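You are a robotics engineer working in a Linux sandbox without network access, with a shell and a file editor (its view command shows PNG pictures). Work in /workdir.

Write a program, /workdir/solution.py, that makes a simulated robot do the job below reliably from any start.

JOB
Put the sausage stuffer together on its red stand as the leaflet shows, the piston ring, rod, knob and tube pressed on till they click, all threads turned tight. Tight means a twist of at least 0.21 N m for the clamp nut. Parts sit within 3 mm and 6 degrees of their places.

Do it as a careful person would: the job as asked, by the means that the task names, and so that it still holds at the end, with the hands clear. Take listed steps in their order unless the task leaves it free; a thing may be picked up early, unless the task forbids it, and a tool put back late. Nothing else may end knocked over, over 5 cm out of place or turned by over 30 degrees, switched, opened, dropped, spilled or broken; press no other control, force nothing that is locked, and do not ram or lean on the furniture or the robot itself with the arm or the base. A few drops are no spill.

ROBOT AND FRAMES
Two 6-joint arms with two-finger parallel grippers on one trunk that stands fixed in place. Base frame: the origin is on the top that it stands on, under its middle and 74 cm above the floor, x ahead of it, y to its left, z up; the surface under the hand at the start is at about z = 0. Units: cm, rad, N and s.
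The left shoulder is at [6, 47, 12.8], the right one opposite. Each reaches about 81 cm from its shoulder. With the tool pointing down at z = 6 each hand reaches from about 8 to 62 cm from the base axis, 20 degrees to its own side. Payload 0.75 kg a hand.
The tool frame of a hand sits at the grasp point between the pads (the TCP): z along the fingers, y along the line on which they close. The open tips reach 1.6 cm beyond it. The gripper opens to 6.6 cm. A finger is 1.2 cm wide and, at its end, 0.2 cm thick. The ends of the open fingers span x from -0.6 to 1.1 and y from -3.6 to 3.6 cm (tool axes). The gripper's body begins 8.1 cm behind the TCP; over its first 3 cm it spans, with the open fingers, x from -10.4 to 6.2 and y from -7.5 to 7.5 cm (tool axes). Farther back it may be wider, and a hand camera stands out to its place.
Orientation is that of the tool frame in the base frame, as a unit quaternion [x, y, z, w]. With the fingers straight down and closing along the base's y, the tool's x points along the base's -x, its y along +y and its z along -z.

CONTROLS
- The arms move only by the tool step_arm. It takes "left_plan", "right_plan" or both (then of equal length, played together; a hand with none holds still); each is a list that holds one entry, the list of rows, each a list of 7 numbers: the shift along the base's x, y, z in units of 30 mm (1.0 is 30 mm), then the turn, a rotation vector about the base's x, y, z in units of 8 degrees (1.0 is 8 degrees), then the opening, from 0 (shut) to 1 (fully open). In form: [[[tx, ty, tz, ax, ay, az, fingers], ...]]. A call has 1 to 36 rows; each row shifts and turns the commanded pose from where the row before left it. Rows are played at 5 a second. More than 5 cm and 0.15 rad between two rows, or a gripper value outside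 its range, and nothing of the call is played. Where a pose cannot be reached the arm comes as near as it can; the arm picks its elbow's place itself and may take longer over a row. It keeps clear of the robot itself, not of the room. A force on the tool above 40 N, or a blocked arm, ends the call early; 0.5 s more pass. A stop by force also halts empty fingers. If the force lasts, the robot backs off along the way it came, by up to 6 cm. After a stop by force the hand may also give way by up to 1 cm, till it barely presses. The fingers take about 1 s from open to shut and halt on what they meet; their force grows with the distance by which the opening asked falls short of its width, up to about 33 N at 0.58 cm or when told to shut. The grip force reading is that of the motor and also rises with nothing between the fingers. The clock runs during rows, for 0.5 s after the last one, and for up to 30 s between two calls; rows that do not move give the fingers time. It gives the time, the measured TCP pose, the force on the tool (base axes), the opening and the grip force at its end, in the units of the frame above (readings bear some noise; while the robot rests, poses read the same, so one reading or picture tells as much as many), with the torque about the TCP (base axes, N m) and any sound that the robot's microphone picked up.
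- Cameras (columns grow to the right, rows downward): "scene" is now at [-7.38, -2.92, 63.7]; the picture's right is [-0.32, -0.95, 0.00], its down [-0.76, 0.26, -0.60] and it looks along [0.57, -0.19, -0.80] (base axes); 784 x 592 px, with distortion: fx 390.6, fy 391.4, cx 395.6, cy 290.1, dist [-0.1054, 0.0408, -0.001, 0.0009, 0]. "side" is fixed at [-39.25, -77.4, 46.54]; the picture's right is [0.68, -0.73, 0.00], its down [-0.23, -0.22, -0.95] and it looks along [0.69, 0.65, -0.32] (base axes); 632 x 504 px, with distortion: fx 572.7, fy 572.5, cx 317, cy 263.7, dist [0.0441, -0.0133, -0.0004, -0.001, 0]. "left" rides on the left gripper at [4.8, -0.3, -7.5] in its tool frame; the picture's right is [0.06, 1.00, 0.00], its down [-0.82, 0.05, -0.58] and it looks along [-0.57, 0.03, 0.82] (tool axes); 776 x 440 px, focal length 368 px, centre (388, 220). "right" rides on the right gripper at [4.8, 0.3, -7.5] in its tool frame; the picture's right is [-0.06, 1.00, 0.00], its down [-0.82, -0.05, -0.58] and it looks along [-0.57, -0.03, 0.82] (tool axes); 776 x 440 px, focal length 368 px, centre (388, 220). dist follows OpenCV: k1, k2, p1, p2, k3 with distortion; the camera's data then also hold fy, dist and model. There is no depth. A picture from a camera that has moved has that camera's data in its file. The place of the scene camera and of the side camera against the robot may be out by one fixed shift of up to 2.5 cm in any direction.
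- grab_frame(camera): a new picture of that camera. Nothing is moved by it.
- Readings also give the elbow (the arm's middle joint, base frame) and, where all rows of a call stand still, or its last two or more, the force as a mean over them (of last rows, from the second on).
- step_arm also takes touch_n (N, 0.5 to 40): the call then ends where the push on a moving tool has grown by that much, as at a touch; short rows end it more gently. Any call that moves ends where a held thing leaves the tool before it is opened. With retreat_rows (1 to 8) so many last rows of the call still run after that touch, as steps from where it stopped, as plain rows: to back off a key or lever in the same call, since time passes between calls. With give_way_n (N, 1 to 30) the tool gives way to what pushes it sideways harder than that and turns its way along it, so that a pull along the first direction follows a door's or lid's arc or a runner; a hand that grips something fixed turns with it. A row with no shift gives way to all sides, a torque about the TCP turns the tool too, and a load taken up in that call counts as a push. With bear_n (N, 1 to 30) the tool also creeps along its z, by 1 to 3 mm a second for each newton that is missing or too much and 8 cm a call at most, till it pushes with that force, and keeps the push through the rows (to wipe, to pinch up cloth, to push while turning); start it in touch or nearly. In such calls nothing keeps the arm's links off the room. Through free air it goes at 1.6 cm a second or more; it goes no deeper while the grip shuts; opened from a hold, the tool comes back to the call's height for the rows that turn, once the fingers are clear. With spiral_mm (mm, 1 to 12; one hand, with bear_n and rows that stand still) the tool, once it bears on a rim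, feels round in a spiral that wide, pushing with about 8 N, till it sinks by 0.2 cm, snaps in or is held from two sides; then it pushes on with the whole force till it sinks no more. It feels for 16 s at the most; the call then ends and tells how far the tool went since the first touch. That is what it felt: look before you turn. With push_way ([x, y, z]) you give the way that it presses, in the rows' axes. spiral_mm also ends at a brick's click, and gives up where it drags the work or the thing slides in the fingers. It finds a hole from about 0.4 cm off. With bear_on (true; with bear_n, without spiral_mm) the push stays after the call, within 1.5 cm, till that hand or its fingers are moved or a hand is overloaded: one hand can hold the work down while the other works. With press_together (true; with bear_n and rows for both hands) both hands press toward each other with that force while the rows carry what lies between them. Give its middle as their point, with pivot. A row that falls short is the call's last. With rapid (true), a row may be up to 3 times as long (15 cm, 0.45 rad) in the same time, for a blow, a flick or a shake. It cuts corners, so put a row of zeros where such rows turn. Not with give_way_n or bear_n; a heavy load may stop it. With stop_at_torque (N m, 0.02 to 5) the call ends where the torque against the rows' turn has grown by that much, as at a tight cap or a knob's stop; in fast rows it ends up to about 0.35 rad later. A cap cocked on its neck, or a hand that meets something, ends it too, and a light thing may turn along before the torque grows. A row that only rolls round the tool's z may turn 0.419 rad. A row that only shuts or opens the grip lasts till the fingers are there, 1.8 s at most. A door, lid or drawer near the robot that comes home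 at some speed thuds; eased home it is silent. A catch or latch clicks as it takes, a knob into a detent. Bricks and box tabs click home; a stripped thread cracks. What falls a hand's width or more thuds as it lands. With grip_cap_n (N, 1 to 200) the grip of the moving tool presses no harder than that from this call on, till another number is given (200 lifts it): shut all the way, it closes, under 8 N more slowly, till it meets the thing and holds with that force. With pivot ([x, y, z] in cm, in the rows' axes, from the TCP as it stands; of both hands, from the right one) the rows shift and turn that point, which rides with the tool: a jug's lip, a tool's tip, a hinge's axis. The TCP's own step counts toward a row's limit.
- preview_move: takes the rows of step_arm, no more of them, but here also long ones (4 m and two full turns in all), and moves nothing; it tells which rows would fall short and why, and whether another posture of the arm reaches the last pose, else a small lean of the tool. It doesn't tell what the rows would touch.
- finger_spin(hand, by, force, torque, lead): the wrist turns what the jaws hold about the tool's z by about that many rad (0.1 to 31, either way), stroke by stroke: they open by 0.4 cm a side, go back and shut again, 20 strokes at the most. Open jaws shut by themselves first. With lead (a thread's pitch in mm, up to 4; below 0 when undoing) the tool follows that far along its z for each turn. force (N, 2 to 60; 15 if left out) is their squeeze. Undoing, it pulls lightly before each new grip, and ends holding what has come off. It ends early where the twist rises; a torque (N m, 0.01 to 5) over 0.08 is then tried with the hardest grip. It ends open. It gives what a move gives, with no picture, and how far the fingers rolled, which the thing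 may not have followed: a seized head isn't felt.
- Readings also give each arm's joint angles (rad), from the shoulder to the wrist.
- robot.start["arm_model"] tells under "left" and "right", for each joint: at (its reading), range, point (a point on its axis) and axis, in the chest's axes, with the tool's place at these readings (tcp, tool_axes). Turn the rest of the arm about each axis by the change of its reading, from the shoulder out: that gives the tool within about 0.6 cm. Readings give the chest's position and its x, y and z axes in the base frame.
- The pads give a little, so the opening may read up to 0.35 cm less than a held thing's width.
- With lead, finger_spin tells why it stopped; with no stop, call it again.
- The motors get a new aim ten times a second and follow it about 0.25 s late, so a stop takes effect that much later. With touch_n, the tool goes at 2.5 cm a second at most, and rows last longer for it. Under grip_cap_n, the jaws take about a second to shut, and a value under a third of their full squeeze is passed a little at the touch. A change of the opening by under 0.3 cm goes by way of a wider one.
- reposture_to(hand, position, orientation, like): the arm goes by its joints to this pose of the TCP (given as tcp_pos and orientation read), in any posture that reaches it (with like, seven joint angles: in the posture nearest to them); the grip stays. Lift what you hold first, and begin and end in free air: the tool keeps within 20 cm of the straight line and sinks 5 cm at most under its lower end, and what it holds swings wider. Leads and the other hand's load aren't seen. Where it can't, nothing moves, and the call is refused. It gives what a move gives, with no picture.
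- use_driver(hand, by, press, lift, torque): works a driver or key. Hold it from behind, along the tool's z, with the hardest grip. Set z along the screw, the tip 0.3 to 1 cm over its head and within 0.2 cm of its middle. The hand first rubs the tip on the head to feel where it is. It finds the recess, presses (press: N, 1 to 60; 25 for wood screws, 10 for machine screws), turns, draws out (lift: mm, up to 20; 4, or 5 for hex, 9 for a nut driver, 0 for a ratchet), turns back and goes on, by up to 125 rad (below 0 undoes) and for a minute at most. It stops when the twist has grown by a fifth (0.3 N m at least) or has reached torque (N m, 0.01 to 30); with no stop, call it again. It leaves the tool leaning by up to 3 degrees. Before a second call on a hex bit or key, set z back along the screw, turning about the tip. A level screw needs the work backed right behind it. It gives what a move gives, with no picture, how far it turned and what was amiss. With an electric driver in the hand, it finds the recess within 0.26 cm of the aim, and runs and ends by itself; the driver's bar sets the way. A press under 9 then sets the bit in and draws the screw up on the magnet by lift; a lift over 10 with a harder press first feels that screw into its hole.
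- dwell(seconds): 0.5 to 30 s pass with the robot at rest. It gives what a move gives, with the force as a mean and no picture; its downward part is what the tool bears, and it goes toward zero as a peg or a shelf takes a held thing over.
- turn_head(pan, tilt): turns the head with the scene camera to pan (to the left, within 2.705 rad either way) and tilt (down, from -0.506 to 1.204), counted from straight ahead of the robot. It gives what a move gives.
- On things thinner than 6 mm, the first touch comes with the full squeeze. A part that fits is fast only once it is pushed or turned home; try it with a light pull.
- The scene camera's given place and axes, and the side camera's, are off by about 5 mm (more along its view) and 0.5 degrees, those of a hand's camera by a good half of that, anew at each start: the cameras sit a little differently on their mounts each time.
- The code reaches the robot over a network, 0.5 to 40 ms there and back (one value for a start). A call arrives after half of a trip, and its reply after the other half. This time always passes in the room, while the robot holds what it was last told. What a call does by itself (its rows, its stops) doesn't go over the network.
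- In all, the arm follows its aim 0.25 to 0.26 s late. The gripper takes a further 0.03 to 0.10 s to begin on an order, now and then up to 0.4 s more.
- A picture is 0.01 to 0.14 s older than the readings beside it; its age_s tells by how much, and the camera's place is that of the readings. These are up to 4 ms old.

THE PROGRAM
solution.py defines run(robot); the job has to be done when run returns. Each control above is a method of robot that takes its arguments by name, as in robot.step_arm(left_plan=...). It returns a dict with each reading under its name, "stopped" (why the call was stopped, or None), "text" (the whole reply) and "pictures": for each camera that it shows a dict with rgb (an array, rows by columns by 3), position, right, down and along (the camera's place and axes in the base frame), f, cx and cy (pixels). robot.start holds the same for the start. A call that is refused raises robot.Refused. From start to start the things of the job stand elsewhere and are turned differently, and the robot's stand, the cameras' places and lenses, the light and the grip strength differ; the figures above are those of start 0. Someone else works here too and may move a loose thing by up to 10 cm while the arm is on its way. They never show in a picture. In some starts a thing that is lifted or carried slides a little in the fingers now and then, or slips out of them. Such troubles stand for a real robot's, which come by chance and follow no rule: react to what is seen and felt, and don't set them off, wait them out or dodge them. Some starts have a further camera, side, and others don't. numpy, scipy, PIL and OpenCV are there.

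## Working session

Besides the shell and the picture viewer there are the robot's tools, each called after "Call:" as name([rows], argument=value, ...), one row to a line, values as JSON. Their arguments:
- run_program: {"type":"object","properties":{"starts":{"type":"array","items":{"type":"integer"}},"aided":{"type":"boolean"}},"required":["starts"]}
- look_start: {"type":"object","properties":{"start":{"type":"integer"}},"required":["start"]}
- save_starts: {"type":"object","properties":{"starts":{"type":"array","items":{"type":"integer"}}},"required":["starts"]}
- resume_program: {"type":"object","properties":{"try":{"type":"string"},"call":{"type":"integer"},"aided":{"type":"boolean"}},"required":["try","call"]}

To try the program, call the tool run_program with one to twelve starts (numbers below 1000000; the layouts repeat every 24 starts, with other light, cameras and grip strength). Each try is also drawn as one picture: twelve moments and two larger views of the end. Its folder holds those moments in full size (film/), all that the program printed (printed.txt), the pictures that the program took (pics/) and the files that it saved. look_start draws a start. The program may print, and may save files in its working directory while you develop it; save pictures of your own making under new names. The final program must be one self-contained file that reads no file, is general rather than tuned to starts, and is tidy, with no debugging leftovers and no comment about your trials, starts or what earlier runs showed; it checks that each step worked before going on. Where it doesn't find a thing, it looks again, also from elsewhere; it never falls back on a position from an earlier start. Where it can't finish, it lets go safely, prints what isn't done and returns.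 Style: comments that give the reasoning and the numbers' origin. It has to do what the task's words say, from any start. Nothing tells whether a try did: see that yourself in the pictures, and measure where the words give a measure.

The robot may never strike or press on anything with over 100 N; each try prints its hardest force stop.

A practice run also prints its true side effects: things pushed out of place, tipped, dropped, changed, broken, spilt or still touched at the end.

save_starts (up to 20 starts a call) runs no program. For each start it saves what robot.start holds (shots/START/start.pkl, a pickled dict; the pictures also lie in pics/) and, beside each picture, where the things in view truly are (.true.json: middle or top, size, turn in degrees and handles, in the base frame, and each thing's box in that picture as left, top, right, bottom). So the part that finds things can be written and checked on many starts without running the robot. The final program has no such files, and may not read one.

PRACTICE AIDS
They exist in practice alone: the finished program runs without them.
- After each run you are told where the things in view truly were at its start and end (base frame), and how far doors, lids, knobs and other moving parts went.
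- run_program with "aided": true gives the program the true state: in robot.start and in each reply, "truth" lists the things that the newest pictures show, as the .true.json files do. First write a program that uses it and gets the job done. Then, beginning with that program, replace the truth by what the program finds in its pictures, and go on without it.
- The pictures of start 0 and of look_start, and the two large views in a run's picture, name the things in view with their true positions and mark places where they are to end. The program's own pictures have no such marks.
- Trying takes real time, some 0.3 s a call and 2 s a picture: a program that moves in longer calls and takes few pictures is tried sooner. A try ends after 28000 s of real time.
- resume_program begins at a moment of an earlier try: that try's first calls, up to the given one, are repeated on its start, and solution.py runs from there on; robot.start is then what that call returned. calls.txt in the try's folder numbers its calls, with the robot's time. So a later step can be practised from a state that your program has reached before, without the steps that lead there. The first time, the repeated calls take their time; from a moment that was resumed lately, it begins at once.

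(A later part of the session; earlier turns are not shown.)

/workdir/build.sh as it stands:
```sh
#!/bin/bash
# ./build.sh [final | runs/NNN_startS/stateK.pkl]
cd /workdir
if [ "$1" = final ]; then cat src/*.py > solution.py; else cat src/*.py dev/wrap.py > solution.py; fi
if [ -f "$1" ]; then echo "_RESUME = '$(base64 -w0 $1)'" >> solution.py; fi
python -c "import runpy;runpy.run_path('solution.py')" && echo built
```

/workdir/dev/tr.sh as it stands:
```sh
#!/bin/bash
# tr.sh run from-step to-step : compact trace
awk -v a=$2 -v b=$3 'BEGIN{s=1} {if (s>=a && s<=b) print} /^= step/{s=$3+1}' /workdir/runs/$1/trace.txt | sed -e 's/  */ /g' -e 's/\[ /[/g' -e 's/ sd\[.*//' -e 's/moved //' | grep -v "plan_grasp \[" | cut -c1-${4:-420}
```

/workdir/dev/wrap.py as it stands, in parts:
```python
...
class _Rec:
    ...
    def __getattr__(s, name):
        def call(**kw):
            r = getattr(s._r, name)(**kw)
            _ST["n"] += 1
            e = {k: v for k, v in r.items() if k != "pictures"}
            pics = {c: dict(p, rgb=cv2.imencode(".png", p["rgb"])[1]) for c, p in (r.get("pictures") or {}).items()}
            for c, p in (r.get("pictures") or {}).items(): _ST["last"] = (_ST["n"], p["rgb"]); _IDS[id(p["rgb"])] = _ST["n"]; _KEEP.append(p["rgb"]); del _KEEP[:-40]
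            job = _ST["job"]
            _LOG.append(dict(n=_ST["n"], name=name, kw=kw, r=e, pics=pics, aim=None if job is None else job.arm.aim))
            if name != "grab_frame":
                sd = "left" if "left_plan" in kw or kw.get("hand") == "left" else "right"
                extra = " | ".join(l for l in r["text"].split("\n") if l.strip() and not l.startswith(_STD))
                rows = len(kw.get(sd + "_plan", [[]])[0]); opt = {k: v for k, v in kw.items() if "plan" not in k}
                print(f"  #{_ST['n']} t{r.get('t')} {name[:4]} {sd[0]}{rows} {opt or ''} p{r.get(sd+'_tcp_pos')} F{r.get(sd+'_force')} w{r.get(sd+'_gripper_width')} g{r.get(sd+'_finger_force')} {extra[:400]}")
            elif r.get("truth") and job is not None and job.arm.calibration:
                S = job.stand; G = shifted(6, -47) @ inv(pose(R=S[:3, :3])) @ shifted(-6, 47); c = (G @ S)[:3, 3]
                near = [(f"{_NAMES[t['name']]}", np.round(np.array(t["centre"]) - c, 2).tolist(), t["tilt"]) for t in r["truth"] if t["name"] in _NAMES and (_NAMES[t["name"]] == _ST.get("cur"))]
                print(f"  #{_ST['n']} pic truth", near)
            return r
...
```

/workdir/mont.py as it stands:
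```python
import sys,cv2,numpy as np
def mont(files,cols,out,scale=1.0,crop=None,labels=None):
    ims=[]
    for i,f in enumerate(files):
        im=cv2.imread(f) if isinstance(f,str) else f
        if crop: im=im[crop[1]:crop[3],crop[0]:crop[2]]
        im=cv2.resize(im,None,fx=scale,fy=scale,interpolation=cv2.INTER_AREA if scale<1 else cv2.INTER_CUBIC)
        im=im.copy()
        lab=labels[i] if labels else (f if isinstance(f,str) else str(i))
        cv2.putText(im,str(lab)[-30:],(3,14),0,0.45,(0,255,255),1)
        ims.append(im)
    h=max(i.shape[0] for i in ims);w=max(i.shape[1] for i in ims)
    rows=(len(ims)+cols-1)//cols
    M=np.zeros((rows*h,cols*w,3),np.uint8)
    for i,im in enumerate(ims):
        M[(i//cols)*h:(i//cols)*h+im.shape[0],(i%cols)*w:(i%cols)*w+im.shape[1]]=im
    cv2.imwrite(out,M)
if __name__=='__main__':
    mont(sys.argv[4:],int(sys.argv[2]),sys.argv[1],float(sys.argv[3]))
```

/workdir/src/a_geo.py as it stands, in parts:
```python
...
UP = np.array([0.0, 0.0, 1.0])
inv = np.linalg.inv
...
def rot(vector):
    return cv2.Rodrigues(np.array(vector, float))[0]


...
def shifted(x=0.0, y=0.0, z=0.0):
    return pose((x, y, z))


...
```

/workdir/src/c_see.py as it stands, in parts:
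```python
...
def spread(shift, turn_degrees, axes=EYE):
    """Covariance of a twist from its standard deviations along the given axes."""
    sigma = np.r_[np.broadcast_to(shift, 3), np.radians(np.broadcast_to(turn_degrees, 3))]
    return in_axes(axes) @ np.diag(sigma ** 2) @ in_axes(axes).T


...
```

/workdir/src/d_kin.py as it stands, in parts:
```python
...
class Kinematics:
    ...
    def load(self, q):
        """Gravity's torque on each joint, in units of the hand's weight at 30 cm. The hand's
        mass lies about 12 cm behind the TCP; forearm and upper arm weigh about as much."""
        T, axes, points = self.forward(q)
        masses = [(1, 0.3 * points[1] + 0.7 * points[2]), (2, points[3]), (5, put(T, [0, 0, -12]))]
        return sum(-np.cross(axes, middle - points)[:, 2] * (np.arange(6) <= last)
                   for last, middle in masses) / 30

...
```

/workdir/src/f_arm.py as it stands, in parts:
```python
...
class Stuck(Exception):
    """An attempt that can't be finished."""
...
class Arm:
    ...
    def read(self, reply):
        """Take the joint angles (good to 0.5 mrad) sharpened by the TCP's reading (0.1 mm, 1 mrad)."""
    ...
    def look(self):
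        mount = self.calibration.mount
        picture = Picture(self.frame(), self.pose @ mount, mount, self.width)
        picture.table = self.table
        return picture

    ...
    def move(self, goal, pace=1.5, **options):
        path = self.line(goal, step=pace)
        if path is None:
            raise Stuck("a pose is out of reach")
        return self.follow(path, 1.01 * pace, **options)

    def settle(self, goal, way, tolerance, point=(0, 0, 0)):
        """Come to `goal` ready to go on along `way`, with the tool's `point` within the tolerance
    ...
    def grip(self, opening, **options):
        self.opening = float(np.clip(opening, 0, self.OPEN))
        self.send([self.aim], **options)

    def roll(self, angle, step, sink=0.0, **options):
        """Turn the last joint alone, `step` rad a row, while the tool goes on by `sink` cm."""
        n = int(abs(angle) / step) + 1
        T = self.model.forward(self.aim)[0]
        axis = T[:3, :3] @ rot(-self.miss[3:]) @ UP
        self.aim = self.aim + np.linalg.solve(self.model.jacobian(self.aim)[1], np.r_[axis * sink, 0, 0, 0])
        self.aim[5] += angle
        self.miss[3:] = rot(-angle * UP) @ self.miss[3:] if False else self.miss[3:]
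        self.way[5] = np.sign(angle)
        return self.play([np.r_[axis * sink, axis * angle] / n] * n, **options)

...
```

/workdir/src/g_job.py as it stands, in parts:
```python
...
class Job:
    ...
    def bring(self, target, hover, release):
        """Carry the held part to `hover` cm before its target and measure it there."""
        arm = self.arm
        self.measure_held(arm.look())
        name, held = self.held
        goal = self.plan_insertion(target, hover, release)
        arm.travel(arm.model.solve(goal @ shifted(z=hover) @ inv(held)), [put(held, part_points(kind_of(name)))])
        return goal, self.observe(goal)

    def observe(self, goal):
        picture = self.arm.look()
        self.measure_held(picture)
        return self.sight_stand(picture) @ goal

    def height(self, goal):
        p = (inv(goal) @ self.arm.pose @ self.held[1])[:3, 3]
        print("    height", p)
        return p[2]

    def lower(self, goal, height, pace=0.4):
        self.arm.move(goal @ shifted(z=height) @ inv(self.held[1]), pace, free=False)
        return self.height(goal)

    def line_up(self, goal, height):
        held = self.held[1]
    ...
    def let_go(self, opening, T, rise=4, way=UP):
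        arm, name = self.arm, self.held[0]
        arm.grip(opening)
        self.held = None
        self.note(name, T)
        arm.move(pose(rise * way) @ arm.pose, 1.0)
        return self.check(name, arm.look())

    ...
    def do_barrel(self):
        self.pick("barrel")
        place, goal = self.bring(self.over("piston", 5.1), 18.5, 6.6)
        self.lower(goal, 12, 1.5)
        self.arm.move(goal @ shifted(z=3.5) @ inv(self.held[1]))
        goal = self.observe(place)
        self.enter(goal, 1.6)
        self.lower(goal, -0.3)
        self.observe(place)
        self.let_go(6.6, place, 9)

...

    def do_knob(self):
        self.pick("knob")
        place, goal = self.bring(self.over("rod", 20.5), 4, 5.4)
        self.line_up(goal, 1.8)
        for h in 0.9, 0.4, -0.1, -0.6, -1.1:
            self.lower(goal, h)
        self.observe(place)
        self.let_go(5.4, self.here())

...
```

```bash
cd /workdir; python - <<'EOF'
s=open('src/f_arm.py').read()
s=s.replace("self.miss[3:] = rot(-angle * UP) @ self.miss[3:] if False else self.miss[3:]","self.miss[3:] = rot(-angle * UP) @ self.miss[3:]")
open('src/f_arm.py','w').write(s)
s=open('dev/wrap.py').read()
s=s.replace('''.load()
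    else''','''.load()
        if not hasattr(self.arm, "miss"): self.arm.miss, self.arm.miss_doubt = np.zeros(6), spread(0.2, 0.4)
    else''')
s=s.replace('''F{r.get(sd+'_force')} w''','''F{r.get(sd+'_force')} Mz{r.get(sd+'_ft_torque',[0]*3)[2]} q6 {r.get(sd+'_joint angles',[0])[-1]} w''')
s=s.replace('''t["tilt"]) for t in''','''t["tilt"], t.get("yaw")) for t in''')
open('dev/wrap.py','w').write(s)
s=open('src/g_job.py').read()
a=s.index("        self.observe(place)\n        for by in"); b=s.index("    def do_knob")
s=s[:a]+'''        arm = self.arm
        self.lower(goal, 0.55)
        self.observe(place)
        for k in range(10):
            arm.grip(3.7)
            arm.roll(-2.8 - arm.aim[5], 0.4)
            arm.grip(0)
            free = arm.roll(5.6, 0.4 if k < 5 else 0.2, 0.1, stop_at_torque=0.12)
            self.height(goal)
            arm.look()
            if not free:
                break
        arm.grip(3.7)
        arm.roll(-1 - arm.aim[5], 0.4)
        arm.grip(0)
        for k in range(14):
            arm.roll(0.029, 0.03)
        arm.look()
        self.let_go(3.8, place, 5)
        raise Stuck("end")

'''+s[b:]
open('src/g_job.py','w').write(s)
EOF
./build.sh runs/014_start0/state8.pkl
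```

```text
built
```

Call:
resume_program(try="014_start0", call=168, aided=true)

```text
start 0: the program ran to its end; ended at 305 s after 46 calls; force stops 0; side effects: none; picture: runs/015_start0/film.png
truly, at the start (base frame, cm): base seal middle [31.4, -47.0, 2.0], turned 89.0 degrees; stuffer barrel middle [42.1, -4.0, 6.3], turned -154.0 degrees; piston middle [14.8, -3.5, 1.7], turned 92.0 degrees; yoke bar middle [20.2, -33.0, 0.6], turned -20.0 degrees; guide bush middle [20.3, -24.4, 1.0], turned 6.0 degrees; piston ring middle [40.7, -47.3, 2.1], turned 89.0 degrees; push rod middle [48.2, -47.5, 8.3], turned 89.0 degrees; clamp nut middle [30.0, -8.6, 0.8], turned -50.0 degrees; clamp nut middle [36.0, 5.9, 0.8], turned 88.0 degrees; palm knob middle [26.8, -16.4, 1.7], turned 33.0 degrees; stuffing tube middle [43.2, -35.6, 1.2], turned -60.0 degrees; walnut base middle [32.4, 41.7, 5.7], turned -90.0 degrees; candle middle [29.9, 67.0, 4.4], turned 90.0 degrees; candle middle [36.9, 67.0, 4.4], turned 90.0 degrees; candle cup middle [45.4, 34.2, 1.6], turned 90.0 degrees; candle middle [43.9, 67.0, 4.4], turned 90.0 degrees
truly, at the end (base frame, cm): base seal middle [35.9, -20.7, 4.9], turned 148.0 degrees; stuffer barrel middle [35.8, -20.8, 11.4], turned -135.0 degrees; piston middle [35.9, -20.8, 6.8], turned 77.0 degrees; yoke bar middle [35.9, -20.7, 18.2], turned 90.0 degrees; guide bush middle [35.9, -20.8, 18.7], turned -14.0 degrees; piston ring middle [35.9, -20.8, 6.4], turned -172.0 degrees; push rod middle [35.9, -20.8, 14.4], turned 128.0 degrees; clamp nut middle [35.9, -26.2, 20.1], turned -35.0 degrees; clamp nut middle [36.0, 5.9, 0.8], turned 88.0 degrees; palm knob middle [26.8, -16.4, 1.7],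 turned 33.0 degrees; stuffing tube middle [43.2, -35.6, 1.2], turned -60.0 degrees; leaflet middle [61.1, -18.5, 13.3], turned -88.0 degrees; walnut base middle [32.4, 41.7, 5.7], turned -90.0 degrees; parts rest middle [39.2, -47.2, 1.9], turned -1.0 degrees; candle middle [29.9, 67.0, 4.4], turned 90.0 degrees; candle middle [36.9, 67.0, 4.4], turned 90.0 degrees
Traceback (most recent call last):
```

```bash
cd /workdir; dev/tr.sh 015_start0 1 12 300 | tail -62
```

```text
 fit sight_stand stand share 0.86 mm[-0.28 -0.39 -0.69] deg[-0.04 0.09 -0.01] at[-0.03 -0.04 -0.07] axis[0.09 0.04]
 #178 t259.6 step r2 p[35.78, -26.25, 23.17] F[12.5, 8.0, 4.3] Mz0.0 q6 0.012 w2.77 g33.6 
 #179 t260.9 step r4 p[35.77, -26.19, 23.1] F[12.5, 7.6, 4.4] Mz0.03 q6 0.007 w2.77 g33.2 
 #180 t262.3 step r4 p[35.79, -26.2, 23.22] F[13.4, 8.0, 6.3] Mz0.02 q6 0.017 w2.77 g33.1 
 settled 2 [0.53 -0.29 -1.11]
 #181 t263.4 step r3 p[35.78, -26.22, 22.21] F[1.0, -0.5, 6.2] Mz-0.04 q6 0.014 w2.77 g33.2 
 height [-0.03 -0.04 1.44]
 #182 t264.6 step r3 p[35.81, -26.28, 21.56] F[3.2, 1.8, 19.4] Mz-0.04 q6 0.012 w2.78 g33.3 
 height [0.02 -0.06 0.8 ]
 #183 pic truth [('nut', [-0.44, -5.29, 20.3], 0, -106.0), ('nut', [-0.34, 26.81, 0.8], 0, 88.0)]
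 fit measure_held nut share 0.68 mm[-0.73 -0.19 0.2 ] deg[-0.34 3.27 -0.15] at[-0.11 -5.51 19.55] axis[3.03 0.51]
 fit sight_stand stand share 0.87 mm[-0.36 -0.49 -0.07] deg[-0.06 0.05 0.09] at[-0.04 -0.05 -0.01] axis[0.04 0.06]
 #184 t266.4 step r1 p[35.8, -26.28, 21.56] F[2.4, 2.8, 2.1] Mz-0.04 q6 0.012 w3.67 g0.0 
 #185 t268.6 step r8 p[35.87, -26.15, 20.9] F[0.7, 0.6, 2.9] Mz-0.02 q6 -2.793 w3.67 g0.0 
 #186 t269.5 step r1 p[35.91, -26.24, 20.9] F[-1.4, -1.7, 2.5] Mz-0.05 q6 -2.803 w2.86 g33.0 
 #187 t275.2 step r14 {'stop_at_torque': 0.12} p[35.92, -26.14, 20.77] F[0.4, -0.6, 0.3] Mz0.01 q6 2.784 w2.78 g33.1 
 height [-0.05 0.33 0.03]
 #188 pic truth [('nut', [-0.44, -5.29, 20.2], 0, -58.0), ('nut', [-0.34, 26.81, 0.8], 0, 88.0)]
 #189 t276.2 step r1 p[35.89, -26.11, 20.76] F[-1.1, -0.8, 1.0] Mz0.03 q6 2.793 w3.67 g0.1 
 #190 t279.7 step r15 p[35.83, -26.24, 20.67] F[2.6, 0.0, 2.4] Mz-0.02 q6 -2.789 w3.67 g0.1 
 #191 t280.7 step r1 p[35.88, -26.25, 20.67] F[4.4, 2.5, 8.3] Mz-0.03 q6 -2.8 w2.75 g33.1 
 #192 t286.6 step r14 {'stop_at_torque': 0.12} p[35.88, -26.23, 20.46] F[-1.1, -2.1, 0.5] Mz-0.13 q6 2.639 w2.62 g32.8 stopped in row 14 (right hand): the torque grew by the amount asked; the commanded pose is now the measured one
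 height [-0.02 0.21 -0.28]
 #193 pic truth [('nut', [-0.44, -5.29, 20.1], 0, -8.0), ('nut', [-0.34, 26.81, 0.8], 0, 88.0)]
 #194 t287.8 step r1 p[35.98, -26.31, 20.44] F[2.7, -0.2, 3.8] Mz-0.11 q6 2.632 w3.67 g0.1 
 #195 t290.4 step r10 p[35.75, -26.39, 20.65] F[-5.4, -4.9, -3.2] Mz-0.05 q6 -0.993 w3.71 g0.0 
 #196 t291.3 step r1 p[35.88, -26.46, 20.65] F[-4.9, -4.9, -0.6] Mz-0.03 q6 -1.0 w2.76 g32.6 
 #197 t292.0 step r1 p[35.87, -26.46, 20.65] F[-7.8, -7.3, -0.2] Mz0.09 q6 -0.986 w2.76 g32.9 
 #198 t292.8 step r1 p[35.87, -26.46, 20.65] F[-3.8, -4.9, 0.2] Mz0.04 q6 -0.956 w2.76 g33.5 
 #199 t293.5 step r1 p[35.87, -26.46, 20.65] F[-0.2, -3.7, 3.8] Mz0.06 q6 -0.923 w2.76 g32.7 
 #200 t294.2 step r1 p[35.86, -26.46, 20.64] F[-0.5, -3.3, 4.3] Mz0.08 q6 -0.897 w2.76 g32.9 
 #201 t294.9 step r1 p[35.85, -26.46, 20.65] F[-6.7, -5.4, -0.7] Mz0.09 q6 -0.871 w2.76 g32.8 
 #202 t295.6 step r1 p[35.84, -26.46, 20.65] F[-7.9, -7.9, 0.0] Mz0.09 q6 -0.836 w2.76 g33.8 
 #203 t296.4 step r1 p[35.84, -26.46, 20.65] F[-6.8, -5.8, -0.2] Mz0.06 q6 -0.819 w2.76 g33.4 
 #204 t297.1 step r1 p[35.84, -26.46, 20.65] F[-3.4, -4.7, 4.5] Mz0.07 q6 -0.785 w2.76 g32.6 
 #205 t297.8 step r1 p[35.83, -26.46, 20.64] F[-3.8, -4.9, 3.4] Mz0.1 q6 -0.75 w2.76 g33.3 
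 #206 t298.6 step r1 p[35.83, -26.45, 20.64] F[-3.2, -3.9, 3.7] Mz0.07 q6 -0.728 w2.76 g32.7 
 #207 t299.3 step r1 p[35.83, -26.44, 20.64] F[-4.4, -2.8, 3.7] Mz0.06 q6 -0.698 w2.76 g33.3 
 #208 t300.0 step r1 p[35.82, -26.44, 20.64] F[-0.2, -0.8, 5.1] Mz0.11 q6 -0.667 w2.76 g32.8 
 #209 t300.7 step r1 p[35.81, -26.44, 20.64] F[-4.5, -3.5, 3.1] Mz0.05 q6 -0.639 w2.76 g33.3 
 #210 t301.5 step r1 p[35.81, -26.44, 20.64] F[-7.3, -6.2, -0.5] Mz0.04 q6 -0.609 w2.76 g32.9 
 #211 pic truth [('nut', [-0.44, -5.29, 20.1], 0, -35.0), ('nut', [-0.34, 26.81, 0.8], 0, 88.0)]
> let_go [3.8, 5] cpu2
 #212 t303.3 step r1 p[35.8, -26.43, 20.63] F[2.8, 2.2, 2.3] Mz0.0 q6 -0.604 w3.76 g0.0 
 #213 t305.0 step r6 p[35.75, -26.48, 26.19] F[-9.7, -7.0, -8.8] Mz-0.04 q6 -0.62 w3.76 g0.1 
 #214 pic truth [('nut', [-0.44, -5.29, 20.1], 0, -35.0), ('nut', [-0.34, 26.81, 0.8], 0, 88.0)]
> check ['nut 1'] cpu2
 fit sight_stand stand share 0.86 mm[-0.11 -0.14 -0.24] deg[-0.09 0.05 0.04] at[-0.01 -0.01 -0.02] axis[0.05 0.09]
 fit check nut share 0.67 mm[-0.67 -1.79 7.46] deg[0.14 -0.15 0. ] at[-0.06 -5.58 19.53] axis[-0.1 -0.06]
Traceback (most recent call last):
 File "solution.py", line 1497, in run
 try: _run(_Rec(robot))
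 ~~~~^^^^^^^^^^^^^
 File "solution.py", line 1399, in run
 getattr(job, name)(*args)
 ~~~~~~~~~~~~~~~~~~^^^^^^^
 File "solution.py", line 1474, in g
 r = f(self, *a)
 File "solution.py", line 1371, in do_nut
 raise Stuck("end")
<run_path>.Stuck: end
```

```bash
cd /workdir; python - <<'EOF'
s=open('src/g_job.py').read()
a=s.index("        self.lower(goal, 0.55)\n"); b=s.index("    def do_knob")
s=s[:a]+'''        self.lower(goal, 0.65)
        tool = goal @ inv(self.held[1])
        for k in range(12):
            arm.grip(3.7)
            arm.roll(-2.8 - arm.aim[5], 0.4)
            T = arm.pose
            T[:3, 3] = tool[:3, 3] + max(0.6 - 0.1 * k, 0) * UP
            arm.settle(T, -UP, 0.12)
            arm.grip(0)
            free = arm.roll(5.6, 0.4 if k < 4 else 0.15, 0.1, stop_at_torque=0.17)
            self.height(goal)
            arm.look()
            if not free and k > 3:
                break
        arm.grip(3.7)
        arm.roll(-1 - arm.aim[5], 0.4)
        arm.grip(0)
        for k in range(16):
            arm.roll(0.029 if k < 10 else 0.1, 0.11)
            print(arm.aim[5] - arm.q[5])
        arm.look()
        self.let_go(3.8, place, 5)
        raise Stuck("end")

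'''+s[b:]
open('src/g_job.py','w').write(s)
EOF
./build.sh runs/014_start0/state8.pkl
```

```text
built
```

Call:
resume_program(try="014_start0", call=168, aided=true)

```text
start 0: the program ran to its end; ended at 398 s after 96 calls; force stops 0; side effects: none; picture: runs/016_start0/film.png
truly, at the start (base frame, cm): base seal middle [31.4, -47.0, 2.0], turned 89.0 degrees; stuffer barrel middle [42.1, -4.0, 6.3], turned -154.0 degrees; piston middle [14.8, -3.5, 1.7], turned 92.0 degrees; yoke bar middle [20.2, -33.0, 0.6], turned -20.0 degrees; guide bush middle [20.3, -24.4, 1.0], turned 6.0 degrees; piston ring middle [40.7, -47.3, 2.1], turned 89.0 degrees; push rod middle [48.2, -47.5, 8.3], turned 89.0 degrees; clamp nut middle [30.0, -8.6, 0.8], turned -50.0 degrees; clamp nut middle [36.0, 5.9, 0.8], turned 88.0 degrees; palm knob middle [26.8, -16.4, 1.7], turned 33.0 degrees; stuffing tube middle [43.2, -35.6, 1.2], turned -60.0 degrees; walnut base middle [32.4, 41.7, 5.7], turned -90.0 degrees; candle middle [29.9, 67.0, 4.4], turned 90.0 degrees; candle middle [36.9, 67.0, 4.4], turned 90.0 degrees; candle cup middle [45.4, 34.2, 1.6], turned 90.0 degrees; candle middle [43.9, 67.0, 4.4], turned 90.0 degrees
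truly, at the end (base frame, cm): base seal middle [35.9, -20.7, 4.9], turned 148.0 degrees; stuffer barrel middle [35.8, -20.7, 11.3], turned -135.0 degrees; piston middle [35.9, -20.7, 6.8], turned 77.0 degrees; yoke bar middle [36.0, -20.8, 18.5], turned 90.0 degrees; guide bush middle [35.9, -20.9, 19.1], turned -14.0 degrees; piston ring middle [35.9, -20.7, 6.4], turned -172.0 degrees; push rod middle [35.9, -20.8, 14.4], turned 128.0 degrees; clamp nut middle [35.9, -26.2, 19.4], turned 93.0 degrees; clamp nut middle [36.0, 5.9, 0.8], turned 88.0 degrees; palm knob middle [26.8, -16.4, 1.7], turned 33.0 degrees; stuffing tube middle [43.2, -35.6, 1.2], turned -60.0 degrees; leaflet middle [61.1, -18.5, 13.3], turned -88.0 degrees; walnut base middle [32.4, 41.7, 5.7], turned -90.0 degrees; parts rest middle [39.2, -47.2, 1.9], turned -1.0 degrees; candle middle [29.9, 67.0, 4.4], turned 90.0 degrees; candle middle [36.9, 67.0, 4.4], turned 90.0 degrees
0.020682613997491606
0.023362850267844903
0.029122377122496212
0.026826596354861898
0.022660301926291537
Traceback (most recent call last):
```

```bash
cd /workdir; dev/tr.sh 016_start0 1 12 200 | sed -e "s/, ('nut', \[-0.34, 26.81.*//" | grep -v "w3\.[67]" | tail -95 | head -86
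```

```text
 #190 t277.1 step r1 p[35.81, -26.27, 21.41] F[1.8, -0.1, -6.2] Mz0.03 q6 -2.775 w2.78 g32.8 
 #191 t280.5 step r14 {'stop_at_torque': 0.17} p[35.82, -26.29, 21.46] F[9.1, 4.9, 0.2] Mz-0.01 q6 2.815 w2.78 g33.0 
 height [0.09 0.05 0.49]
 #192 pic truth [('nut', [-0.44, -5.29, 20.1], 0, -19.0)
 settled 0 [0.34 -0.12 1.16]
 #196 t286.8 step r1 p[35.77, -26.27, 21.25] F[7.6, 7.2, 0.7] Mz0.03 q6 -2.787 w2.77 g33.4 
 #197 t290.2 step r14 {'stop_at_torque': 0.17} p[35.8, -26.3, 21.16] F[11.6, 6.5, 3.1] Mz0.06 q6 2.798 w2.78 g32.9 
 height [0.09 0.06 0.2 ]
 #198 pic truth [('nut', [-0.44, -5.29, 20.0], 0, 19.0)
 settled 2 [-0.78 0.24 -0.69]
 #204 t299.8 step r1 p[35.85, -26.22, 21.24] F[-0.8, -0.6, 7.0] Mz0.03 q6 -2.789 w2.78 g33.2 
 #205 t303.1 step r14 {'stop_at_torque': 0.17} p[35.85, -26.2, 20.88] F[-0.5, -1.7, 1.4] Mz-0.01 q6 2.805 w2.77 g32.8 
 height [0.05 0.14 -0.09]
 #206 pic truth [('nut', [-0.44, -5.29, 19.9], 0, 56.0)
 settled 0 [0.82 0.62 1.65]
 #210 t309.3 step r1 p[35.71, -26.28, 21.04] F[-5.5, -3.8, 0.0] Mz0.03 q6 -2.791 w2.78 g33.0 
 #211 t317.0 step r36 {'stop_at_torque': 0.17} p[35.77, -26.36, 21.04] F[-6.7, -4.6, -1.2] Mz0.08 q6 2.51 w2.78 g32.8 
 #212 t318.0 step r2 {'stop_at_torque': 0.17} p[35.74, -26.35, 21.04] F[-7.3, -4.0, -1.3] Mz0.08 q6 2.8 w2.78 g33.1 
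 height [0.11 -0.07 0.08]
 #213 pic truth [('nut', [-0.44, -5.29, 19.8], 0, 91.0)
 settled 0 [-0.33 0.22 -0.44]
 #217 t325.0 step r1 p[35.8, -26.24, 21.11] F[-3.2, -2.7, -0.7] Mz-0.06 q6 -2.796 w2.78 g33.4 
 #218 t332.7 step r36 {'stop_at_torque': 0.17} p[35.8, -26.26, 21.1] F[1.5, 0.9, 3.5] Mz0.01 q6 2.499 w2.78 g33.1 
 #219 t333.6 step r2 {'stop_at_torque': 0.17} p[35.8, -26.26, 21.09] F[-1.0, -0.4, -0.9] Mz0.07 q6 2.793 w2.78 g32.8 
 height [0.06 0.04 0.13]
 #220 pic truth [('nut', [-0.44, -5.29, 19.7], 0, 128.0)
 settled 0 [-0.42 0.69 -1.61]
 #224 t339.8 step r1 p[35.74, -26.26, 21.14] F[8.2, 6.3, -0.1] Mz-0.06 q6 -2.793 w2.78 g33.2 
 #225 t349.9 step r36 {'stop_at_torque': 0.17} p[35.77, -26.3, 21.11] F[8.1, 3.9, 0.1] Mz0.04 q6 2.505 w2.78 g32.6 
 #226 t350.8 step r2 {'stop_at_torque': 0.17} p[35.76, -26.3, 21.1] F[10.5, 5.6, 0.3] Mz0.07 q6 2.796 w2.78 g32.7 
 height [0.09 0.01 0.14]
 #227 pic truth [('nut', [-0.44, -5.29, 19.6], 0, 164.0)
 settled 1 [-0.05 0.28 -1.77]
 #232 t359.2 step r1 p[35.78, -26.24, 21.13] F[1.1, 1.1, 8.6] Mz-0.01 q6 -2.768 w2.8 g33.3 
 #233 t369.3 step r36 {'stop_at_torque': 0.17} p[35.8, -26.18, 20.85] F[2.1, 0.8, 0.9] Mz0.11 q6 2.524 w2.8 g32.6 
 #234 t370.2 step r2 {'stop_at_torque': 0.17} p[35.81, -26.19, 20.84] F[-0.7, -1.9, -1.0] Mz0.13 q6 2.822 w2.8 g33.3 
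 height [0.05 0.09 -0.12]
 #235 pic truth [('nut', [-0.44, -5.29, 19.4], 0, -161.0)
 settled 0 [0.34 -0.16 -2.02]
 #239 t376.4 step r1 p[35.76, -26.23, 21.2] F[-8.1, -5.8, -0.8] Mz0.1 q6 -2.784 w2.78 g33.2 
 #240 t379.3 step r36 {'stop_at_torque': 0.17} p[35.78, -26.2, 21.19] F[2.6, 2.2, 3.4] Mz-0.15 q6 -1.819 w2.77 g33.2 stopped in row 8 (right hand): the torque grew by the amount asked; the commanded p
 height [0.05 0.02 0.23]
 #241 pic truth [('nut', [-0.44, -5.29, 19.4], 0, 143.0)
 #244 t382.7 step r1 p[35.8, -26.27, 21.21] F[-2.5, -4.0, 0.3] Mz0.06 q6 -1.005 w2.89 g32.4 
 #245 t383.4 step r1 p[35.8, -26.27, 21.2] F[-0.3, -1.3, -0.5] Mz0.18 q6 -0.991 w2.89 g33.6 
0.020149863272144297
 #246 t384.2 step r1 p[35.8, -26.27, 21.2] F[-1.7, -1.5, 0.3] Mz0.17 q6 -0.96 w2.89 g33.1 
0.018123657276180816
 #247 t384.9 step r1 p[35.79, -26.27, 21.21] F[-5.3, -6.0, -3.9] Mz0.21 q6 -0.93 w2.89 g33.0 
0.017177819010687823
 #248 t385.6 step r1 p[35.79, -26.26, 21.2] F[-1.3, -1.5, -0.1] Mz0.19 q6 -0.902 w2.89 g33.4 
0.018380643467486024
 #249 t386.3 step r1 p[35.79, -26.26, 21.2] F[-1.2, -1.7, 0.5] Mz0.2 q6 -0.876 w2.89 g33.3 
0.02092661665393636
 #250 t387.1 step r1 p[35.79, -26.26, 21.2] F[-2.1, -2.1, -0.2] Mz0.2 q6 -0.843 w2.89 g32.7 
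0.016998049505448476
 #251 t387.8 step r1 p[35.79, -26.26, 21.2] F[-5.1, -7.2, -1.5] Mz0.17 q6 -0.813 w2.89 g33.0 
0.016050313854103382
 #252 t388.5 step r1 p[35.79, -26.26, 21.2] F[-5.2, -5.1, -1.3] Mz0.17 q6 -0.785 w2.89 g32.4 
0.01675887428344336
 #253 t389.2 step r1 p[35.79, -26.26, 21.21] F[-4.2, -6.2, -1.4] Mz0.16 q6 -0.756 w2.89 g33.3 
0.016839578626009932
 #254 t390.0 step r1 p[35.79, -26.26, 21.21] F[-3.4, -3.7, -1.2] Mz0.17 q6 -0.724 w2.89 g32.8 
0.014285491996043564
 #255 t390.7 step r1 p[35.78, -26.26, 21.2] F[-3.9, -4.9, -1.1] Mz0.09 q6 -0.63 w2.89 g33.2 
0.019960353026954203
 #256 t391.4 step r1 p[35.78, -26.26, 21.2] F[-2.8, -3.4, -0.5] Mz0.26 q6 -0.531 w2.89 g32.8 
0.020682613997491606
 #257 t392.2 step r1 p[35.78, -26.26, 21.2] F[-5.8, -6.2, -1.9] Mz0.3 q6 -0.433 w2.89 g32.8 
0.023362850267844903
 #258 t392.9 step r1 p[35.77, -26.25, 21.2] F[-3.3, -5.2, 0.0] Mz0.3 q6 -0.339 w2.89 g32.9 
0.029122377122496212
 #259 t393.6 step r1 p[35.77, -26.25, 21.2] F[-4.7, -5.5, -2.9] Mz0.3 q6 -0.237 w2.89 g33.4 
0.026826596354861898
 #260 t394.3 step r1 p[35.77, -26.25, 21.2] F[-5.4, -6.0, -3.4] Mz0.3 q6 -0.133 w2.89 g32.8 
0.022660301926291537
 #261 pic truth [('nut', [-0.44, -5.29, 19.4], 0, 93.0)
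> let_go [3.8, 5] cpu2
 #264 pic truth [('nut', [-0.44, -5.29, 19.4], 0, 93.0)
> check ['nut 1'] cpu2
 fit sight_stand stand share 0.87 mm[-0.12 -0.53 -0.13] deg[0.01 0.04 -0.04] at[-0.01 -0.05 -0.01] axis[0.04 -0.01]
 fit check nut share 0.74 mm[-1.06 -0.71 1.32] deg[0.05 -0.05 -0. ] at[-0.11 -5.54 18.92] axis[-0. -0.06]
Traceback (most recent call last):
 File "solution.py", line 1501, in run
 try: _run(_Rec(robot))
 ~~~~^^^^^^^^^^^^^
```

```bash
cd /workdir; python - <<'EOF'
s=open('src/g_job.py').read()
a=s.index("        self.lower(goal, 0.65)\n"); b=s.index("    def do_knob")
s=s[:a]+'''        self.lower(goal, 0.65)
        tool = goal @ inv(self.held[1])
        self.tools = getattr(self, "tools", []) + [tool]
        def regrip(tool, k, q6=-2.8):
            arm.grip(3.7)
            arm.roll(q6 - arm.aim[5], 0.4)
            T = arm.pose
            T[:3, 3] = tool[:3, 3] + max(0.6 - 0.11 * k, 0) * UP
            arm.settle(T, -UP, 0.12)
            arm.grip(0)
        def slow(n):
            for k in range(n):
                arm.roll(0.059, 0.06)
                print("  lag", round(arm.aim[5] - arm.q[5], 4))
            arm.look()
        for k in range(6 if y < 0 else 9):
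            regrip(tool, k)
            free = arm.roll(5.6, 0.4, 0.1, stop_at_torque=0.15)
            arm.look()
            if not free and k > 3:
                break
        if y > 0:
            regrip(tool, 9, -1)
            slow(8)
        self.let_go(3.8, place, 5)
        if y > 0:
            arm.move(shifted(z=5) @ self.tools[0])
            arm.move(self.tools[0])
            regrip(self.tools[0], 9, -1)
            slow(24)
            arm.grip(3.8)
            arm.move(shifted(z=5) @ arm.pose)
            raise Stuck("end")

'''+s[b:]
open('src/g_job.py','w').write(s)
EOF
./build.sh runs/014_start0/state8.pkl
```

```text
built
```

Call:
resume_program(try="014_start0", call=168, aided=true)

```text
start 0: the program ran to its end; ended at 407 s after 96 calls; force stops 1, the hardest at 52 N; side effects: stuffer yoke is still touched; picture: runs/017_start0/film.png
truly, at the start (base frame, cm): base seal middle [31.4, -47.0, 2.0], turned 89.0 degrees; stuffer barrel middle [42.1, -4.0, 6.3], turned -154.0 degrees; piston middle [14.8, -3.5, 1.7], turned 92.0 degrees; yoke bar middle [20.2, -33.0, 0.6], turned -20.0 degrees; guide bush middle [20.3, -24.4, 1.0], turned 6.0 degrees; piston ring middle [40.7, -47.3, 2.1], turned 89.0 degrees; push rod middle [48.2, -47.5, 8.3], turned 89.0 degrees; clamp nut middle [30.0, -8.6, 0.8], turned -50.0 degrees; clamp nut middle [36.0, 5.9, 0.8], turned 88.0 degrees; palm knob middle [26.8, -16.4, 1.7], turned 33.0 degrees; stuffing tube middle [43.2, -35.6, 1.2], turned -60.0 degrees; walnut base middle [32.4, 41.7, 5.7], turned -90.0 degrees; candle middle [29.9, 67.0, 4.4], turned 90.0 degrees; candle middle [36.9, 67.0, 4.4], turned 90.0 degrees; candle cup middle [45.4, 34.2, 1.6], turned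 90.0 degrees; candle middle [43.9, 67.0, 4.4], turned 90.0 degrees
truly, at the end (base frame, cm): stuffer barrel middle [35.8, -20.7, 11.4], turned -135.0 degrees; piston middle [35.9, -20.8, 6.8], turned 77.0 degrees; yoke bar middle [36.0, -20.7, 18.2], turned 90.0 degrees; guide bush middle [35.9, -20.7, 18.7], turned -14.0 degrees; piston ring middle [35.9, -20.8, 6.4], turned -172.0 degrees; push rod middle [35.9, -20.8, 14.4], turned 128.0 degrees; clamp nut middle [35.9, -26.2, 19.8], turned 127.0 degrees; clamp nut middle [35.9, -15.4, 19.9], turned -46.0 degrees; palm knob middle [26.8, -16.4, 1.7], turned 33.0 degrees; stuffing tube middle [43.2, -35.6, 1.2], turned -60.0 degrees; leaflet middle [61.1, -18.5, 13.3], turned -88.0 degrees; antler sleeve middle [32.4, 11.5, 1.7], turned 140.0 degrees; antler sleeve middle [25.4, 11.5, 1.7], turned 90.0 degrees; antler sleeve middle [39.4, 11.5, 1.7], turned -170.0 degrees; walnut base middle [32.4, 41.7, 5.7], turned -90.0 degrees; knobbly antler crown middle [46.9, 11.5, 1.3], turned 90.0 degrees
Traceback (most recent call last):
```

```bash
cd /workdir; dev/tr.sh 017_start0 1 12 260 | grep -E "truth|stop_at|lag|heard|step r1 .*g3" | sed -e 's/ p\[[^]]*\]//' -e "s/{'stop_at_torque': 0.15}//" -e 's/step r//' -e 's/the commanded.*//' | awk '/lag/{printf "%s\n",$0;next}{printf "\n%s",$0}' | grep -v '^$' | tail -72 | cut -c1-150
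```

```text
 #170 pic truth [('nut', [-6.34, 12.31, 0.8], 0, -50.0), ('nut', [-0.34, 26.81, 0.8], 0, 88.0)]
 #173 t251.3 1 F[-3.4, -5.5, 4.4] Mz-0.03 q6 -0.567 w2.77 g32.9 
 #175 pic truth [('nut', [-6.44, 12.31, 3.4], 0, -50.0), ('nut', [-0.34, 26.81, 0.8], 0, 88.0)]
 #177 pic truth [('nut', [-0.34, -5.19, 24.4], 2, -106.0), ('nut', [-0.34, 26.81, 0.8], 0, 88.0)]
 #188 t272.4 1 F[5.7, 4.2, -0.4] Mz-0.03 q6 -2.798 w2.88 g33.3 
 #189 t275.8 14  F[4.3, 3.1, 0.0] Mz0.01 q6 2.791 w2.88 g32.8 
 #190 pic truth [('nut', [-0.44, -5.29, 20.6], 2, -67.0), ('nut', [-0.34, 26.81, 0.8], 0, 88.0)]
 #194 t282.4 1 F[10.5, 7.1, 3.3] Mz0.01 q6 -2.782 w2.83 g33.1 
 #195 t286.9 14  F[7.7, 5.1, 0.1] Mz0.04 q6 2.806 w2.77 g33.4 
 #196 pic truth [('nut', [-0.44, -5.29, 20.2], 0, -19.0), ('nut', [-0.34, 26.81, 0.8], 0, 88.0)]
 #200 t294.1 1 F[-4.4, -3.8, 3.0] Mz-0.02 q6 -2.796 w2.76 g32.8 
 #201 t299.0 14  F[-3.0, -1.9, 8.8] Mz0.03 q6 2.787 w2.77 g33.0 
 #202 pic truth [('nut', [-0.44, -5.29, 20.1], 0, 20.0), ('nut', [-0.34, 26.81, 0.8], 0, 88.0)]
 #207 t307.3 1 F[1.4, 0.4, 9.5] Mz0.0 q6 -2.789 w2.77 g32.9 
 #208 t310.7 14  F[1.3, 0.4, 3.4] Mz0.03 q6 2.798 w2.76 g33.1 
 #209 pic truth [('nut', [-0.44, -5.29, 20.0], 0, 56.0), ('nut', [-0.34, 26.81, 0.8], 0, 88.0)]
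 #213 t316.8 1 F[-7.3, -4.4, -0.3] Mz0.02 q6 -2.796 w2.78 g33.4 
 #214 t320.9 14  F[-5.5, -3.2, 0.0] Mz0.07 q6 2.786 w2.77 g33.4 
 #215 pic truth [('nut', [-0.44, -5.29, 19.9], 0, 92.0), ('nut', [-0.34, 26.81, 0.8], 0, 88.0)]
 #219 t327.5 1 F[8.8, 6.9, 0.0] Mz-0.05 q6 -2.801 w2.77 g32.4 
 #220 t331.6 14  F[7.1, 5.2, 0.7] Mz0.01 q6 2.784 w2.78 g32.9 
 #221 pic truth [('nut', [-0.44, -5.29, 19.8], 0, 128.0), ('nut', [-0.34, 26.81, 0.8], 0, 88.0)]
 #224 pic truth [('nut', [-0.44, -5.29, 19.8], 0, 127.0), ('nut', [-0.34, 26.81, 0.8], 0, 88.0)]
 #226 pic truth [('nut', [-0.44, -5.29, 19.8], 0, 127.0), ('nut', [-0.34, 26.81, 0.8], 0, 88.0)]
 #230 t346.5 1 F[-10.2, -16.6, 2.4] Mz-0.01 q6 -0.007 w2.82 g32.5 
 #232 pic truth [('nut', [-0.44, -5.29, 19.8], 0, 127.0), ('nut', [-0.44, 26.81, 3.3], 0, 88.0)]
 #234 pic truth [('nut', [-0.44, -5.29, 19.8], 0, 127.0), ('nut', [-0.34, 5.41, 24.0], 2, 72.0)]
 #241 t360.8 1 F[-9.2, -9.9, -2.3] Mz0.02 q6 -2.796 w2.86 g33.1 
 #242 t365.7 14  F[3.8, 4.5, 1.9] Mz0.02 q6 2.789 w2.78 g32.9 
 #243 pic truth [('nut', [-0.44, -5.29, 19.8], 0, 127.0), ('nut', [-0.44, 5.51, 20.2], 0, 103.0)]
 #247 t372.4 1 F[5.4, 6.7, -0.3] Mz0.0 q6 -2.794 w2.78 g33.1 
 #248 t376.9 14  F[8.5, 8.3, 3.5] Mz0.06 q6 2.789 w2.78 g32.7 
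 #249 pic truth [('nut', [-0.44, -5.29, 19.8], 0, 127.0), ('nut', [-0.44, 5.51, 20.1], 0, 138.0)]
 #253 t383.7 1 F[8.3, 10.1, 0.8] Mz-0.05 q6 -2.796 w2.78 g33.3 
 #254 t388.8 14  F[8.8, 8.9, -0.3] Mz0.08 q6 2.8 w2.82 g32.8 
 #255 pic truth [('nut', [-0.44, -5.29, 19.8], 0, 127.0), ('nut', [-0.44, 5.51, 20.0], 0, 174.0)]
 #259 t395.8 1 F[-5.7, -6.5, -0.3] Mz0.08 q6 -2.784 w2.88 g33.2 
 #260 t400.4 14  F[5.4, 3.8, 4.8] Mz0.01 q6 2.803 w2.78 g32.8 
 #261 pic truth [('nut', [-0.44, -5.29, 19.8], 0, 127.0), ('nut', [-0.44, 5.51, 19.9], 0, -114.0)]
```

```bash
cd /workdir; dev/tr.sh 017_start0 1 12 330 | sed -n '18,34p'; dev/tr.sh 017_start0 1 12 330 | tail -32 | head -14
```

```text
 fit sight_stand stand share 0.83 mm[-0.1 -0.63 -0.35] deg[-0.06 0.03 0.03] at[-0.01 -0.06 -0.03] axis[0.03 0.06]
 #178 t259.5 step r2 p[35.67, -26.23, 23.18] F[12.5, 7.9, 4.3] Mz0.0 q6 0.017 w2.77 g33.6 
 #179 t260.8 step r4 p[35.62, -26.22, 23.23] F[11.8, 9.5, 5.8] Mz0.01 q6 0.014 w2.77 g33.4 
 #180 t262.2 step r4 p[35.77, -26.18, 23.2] F[10.2, 9.2, 5.3] Mz0.06 q6 0.012 w2.77 g33.4 
 #181 t263.5 step r4 p[35.72, -26.14, 23.04] F[10.2, 8.4, 4.8] Mz0.02 q6 0.017 w2.77 g32.9 
 #182 t264.8 step r4 p[35.91, -26.25, 23.19] F[10.8, 8.4, 5.8] Mz0.02 q6 0.009 w2.77 g33.3 
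 settled 4 [-0.5 -0.16 0.03]
 #183 t265.8 step r2 p[35.78, -26.29, 22.5] F[11.4, 7.2, 4.3] Mz0.03 q6 0.016 w2.77 g32.6 
 height [-0.02 -0.07 1.68]
 #184 t266.9 step r3 p[35.8, -26.29, 21.61] F[2.2, -0.2, 12.3] Mz-0.02 q6 0.017 w2.77 g32.6 
 height [-0. -0.06 0.77]
 #185 t268.6 step r1 p[35.79, -26.29, 21.6] F[2.2, 1.4, 2.7] Mz-0.04 q6 0.016 w3.67 g0.1 
 #186 t270.8 step r8 p[35.92, -26.2, 21.06] F[2.7, 2.1, 4.5] Mz-0.04 q6 -2.791 w3.67 g0.2 
 #187 t271.5 step r1 p[35.85, -26.25, 21.4] F[0.5, 0.3, -6.7] Mz0.04 q6 -2.798 w3.67 g0.1 
 settled 0 [0.01 -0.2 0.33]
 #188 t272.4 step r1 p[35.82, -26.25, 21.61] F[5.7, 4.2, -0.4] Mz-0.03 q6 -2.798 w2.88 g33.3 
 #189 t275.8 step r14 {'stop_at_torque': 0.15} p[35.83, -26.24, 21.72] F[4.3, 3.1, 0.0] Mz0.01 q6 2.791 w2.88 g32.8 
 #263 t405.7 step r15 p[32.18, -14.64, 20.24] F[-36.5, -12.2, 8.3] Mz-1.14 q6 -2.716 w3.7 g0.9 
 #264 t407.0 step r3 p[32.22, -14.6, 20.31] F[6.0, 7.6, 7.6] Mz-0.03 q6 -2.756 w3.68 g0.0 stops so far: 1, the hardest at 52 N | stopped in row 3 (right hand): the force on the tool passed its limit at 52 N (the readings are from after the stop); the commanded pose is now the measured one
Traceback (most recent call last):
 File "solution.py", line 1511, in run
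 try: _run(_Rec(robot))
 ~~~~^^^^^^^^^^^^^
 File "solution.py", line 1413, in run
 getattr(job, name)(*args)
 ~~~~~~~~~~~~~~~~~~^^^^^^^
 File "solution.py", line 1488, in g
 r = f(self, *a)
 File "solution.py", line 1369, in do_nut
 regrip(tool, k)
 ~~~~~~^^^^^^^^^
```

```bash
cd /workdir; python - <<'EOF'
exec(open('/workdir/dev/lib.py').read())
L=pickle.load(open('/workdir/runs/017_start0/log.pkl','rb'))['log']
np.set_printoptions(precision=3)
for e in L:
    if 250<=e['n']<=264 and e['name']=='step_arm':
        r=e['r'];print(e['n'],r['t'],r['right_tcp_pos'],r['right_joint angles'],e['aim'],r["right joints allow a turn about the tool's z of"],np.array(e['kw']['right_plan'][0][0]))
print(L[-2]['r']['text'][-600:])
EOF
```

```text
250 378.3 [35.69, -15.72, 21.92] [0.822, 0.106, 0.0, 1.48, -0.021, 1.353, 2.796] [ 0.822  0.074  1.479 -0.024  1.341  2.81 ] [0.175, -5.76] [0.    0.    0.    0.    0.    0.    0.561]
251 381.9 [35.63, -15.68, 21.87] [0.826, 0.106, 0.0, 1.484, -0.026, 1.349, -2.789] [ 0.822  0.074  1.479 -0.024  1.341 -2.8  ] [5.76, -0.175] [ 0.     0.    -0.    -0.465 -0.409  2.606  0.561]
252 382.6 [35.51, -15.8, 21.15] [0.826, 0.098, 0.0, 1.52, -0.026, 1.316, -2.796] [ 0.821  0.061  1.517 -0.024  1.303 -2.792] [5.76, -0.175] [-0.018 -0.05  -0.192  0.077 -0.052 -0.06   0.561]
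253 383.7 [35.48, -15.8, 21.13] [0.826, 0.096, 0.0, 1.522, -0.024, 1.314, -2.796] [ 0.821  0.061  1.517 -0.024  1.303 -2.792] [5.76, -0.175] [0. 0. 0. 0. 0. 0. 0.]
254 388.8 [35.72, -15.76, 21.11] [0.822, 0.096, 0.0, 1.525, -0.028, 1.3, 2.8] [ 0.82   0.062  1.519 -0.024  1.3    2.808] [0.175, -5.76] [ 0.     0.    -0.002  0.531  0.47  -2.776  0.   ]
256 390.6 [35.71, -15.76, 21.11] [0.822, 0.096, 0.0, 1.525, -0.028, 1.3, 2.801] [ 0.82   0.062  1.519 -0.024  1.3    2.808] [0.175, -5.76] [0.    0.    0.    0.    0.    0.    0.561]
257 394.1 [35.65, -15.95, 21.09] [0.822, 0.094, 0.0, 1.527, -0.028, 1.307, -2.787] [ 0.82   0.062  1.519 -0.024  1.3   -2.8  ] [5.76, -0.175] [ 0.     0.    -0.    -0.497 -0.438  2.594  0.561]
258 394.8 [35.61, -15.83, 21.14] [0.824, 0.098, 0.0, 1.52, -0.031, 1.312, -2.789] [ 0.825  0.096  1.504 -0.031  1.306 -2.779] [5.76, -0.175] [ 0.098  0.142 -0.317 -0.133  0.106 -0.113  0.561]
259 395.8 [35.58, -15.74, 21.12] [0.827, 0.099, 0.0, 1.52, -0.031, 1.312, -2.784] [ 0.825  0.096  1.504 -0.031  1.306 -2.779] [5.76, -0.175] [0. 0. 0. 0. 0. 0. 0.]
260 400.4 [35.76, -15.68, 20.76] [0.826, 0.108, 0.0, 1.52, -0.035, 1.307, 2.803] [ 0.825  0.096  1.506 -0.031  1.303  2.821] [0.175, -5.76] [ 0.     0.    -0.002  0.496  0.41  -2.791  0.   ]
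262 402.2 [35.76, -15.69, 20.75] [0.826, 0.108, 0.0, 1.52, -0.035, 1.307, 2.808] [ 0.825  0.096  1.506 -0.031  1.303  2.821] [0.175, -5.76] [0.    0.    0.    0.    0.    0.    0.561]
263 405.7 [32.18, -14.64, 20.24] [0.876, 0.103, 0.0, 1.536, 0.031, 1.368, -2.716] [ 0.825  0.096  1.506 -0.031  1.303 -2.8  ] [5.76, -0.175] [ 0.     0.    -0.    -0.466 -0.383  2.615  0.561]
264 407.0 [32.22, -14.6, 20.31] [0.848, 0.14, 0.0, 1.482, 0.089, 1.44, -2.756] [ 0.789  0.148  1.427  0.047  1.41  -2.803] [5.76, -0.175] [-0.757  0.247 -0.177 -0.035  0.799 -0.247  0.561]
03, -0.312, 0.0, 1.494, 0.0, 1.97, -0.007]
left_elbow: [2.48, 47.0, 43.19]
right_tcp_pos: [32.18, -14.64, 20.24]
right_orientation: [0.973, 0.221, 0.044, -0.054]
right_force: [-36.5, -12.2, 8.3]
right_ft_torque: [0.09, 0.34, -1.14]
right_gripper_width: 3.7
right_finger_force: 0.9
right_joint angles: [0.876, 0.103, 0.0, 1.536, 0.031, 1.368, -2.716]
right_elbow: [11.8, -40.1, 42.0]
right joints allow a turn about the tool's z of: [5.76, -0.175]
chest position: [-0.01, -0.03, 12.79]
chest axes: [[1.0, -0.0001, 0.0002], [0.0001, 1.0, 0.0001], [-0.0002, -0.0001, 1.0]]
head pan, tilt: [-0.326, 0.93]
```

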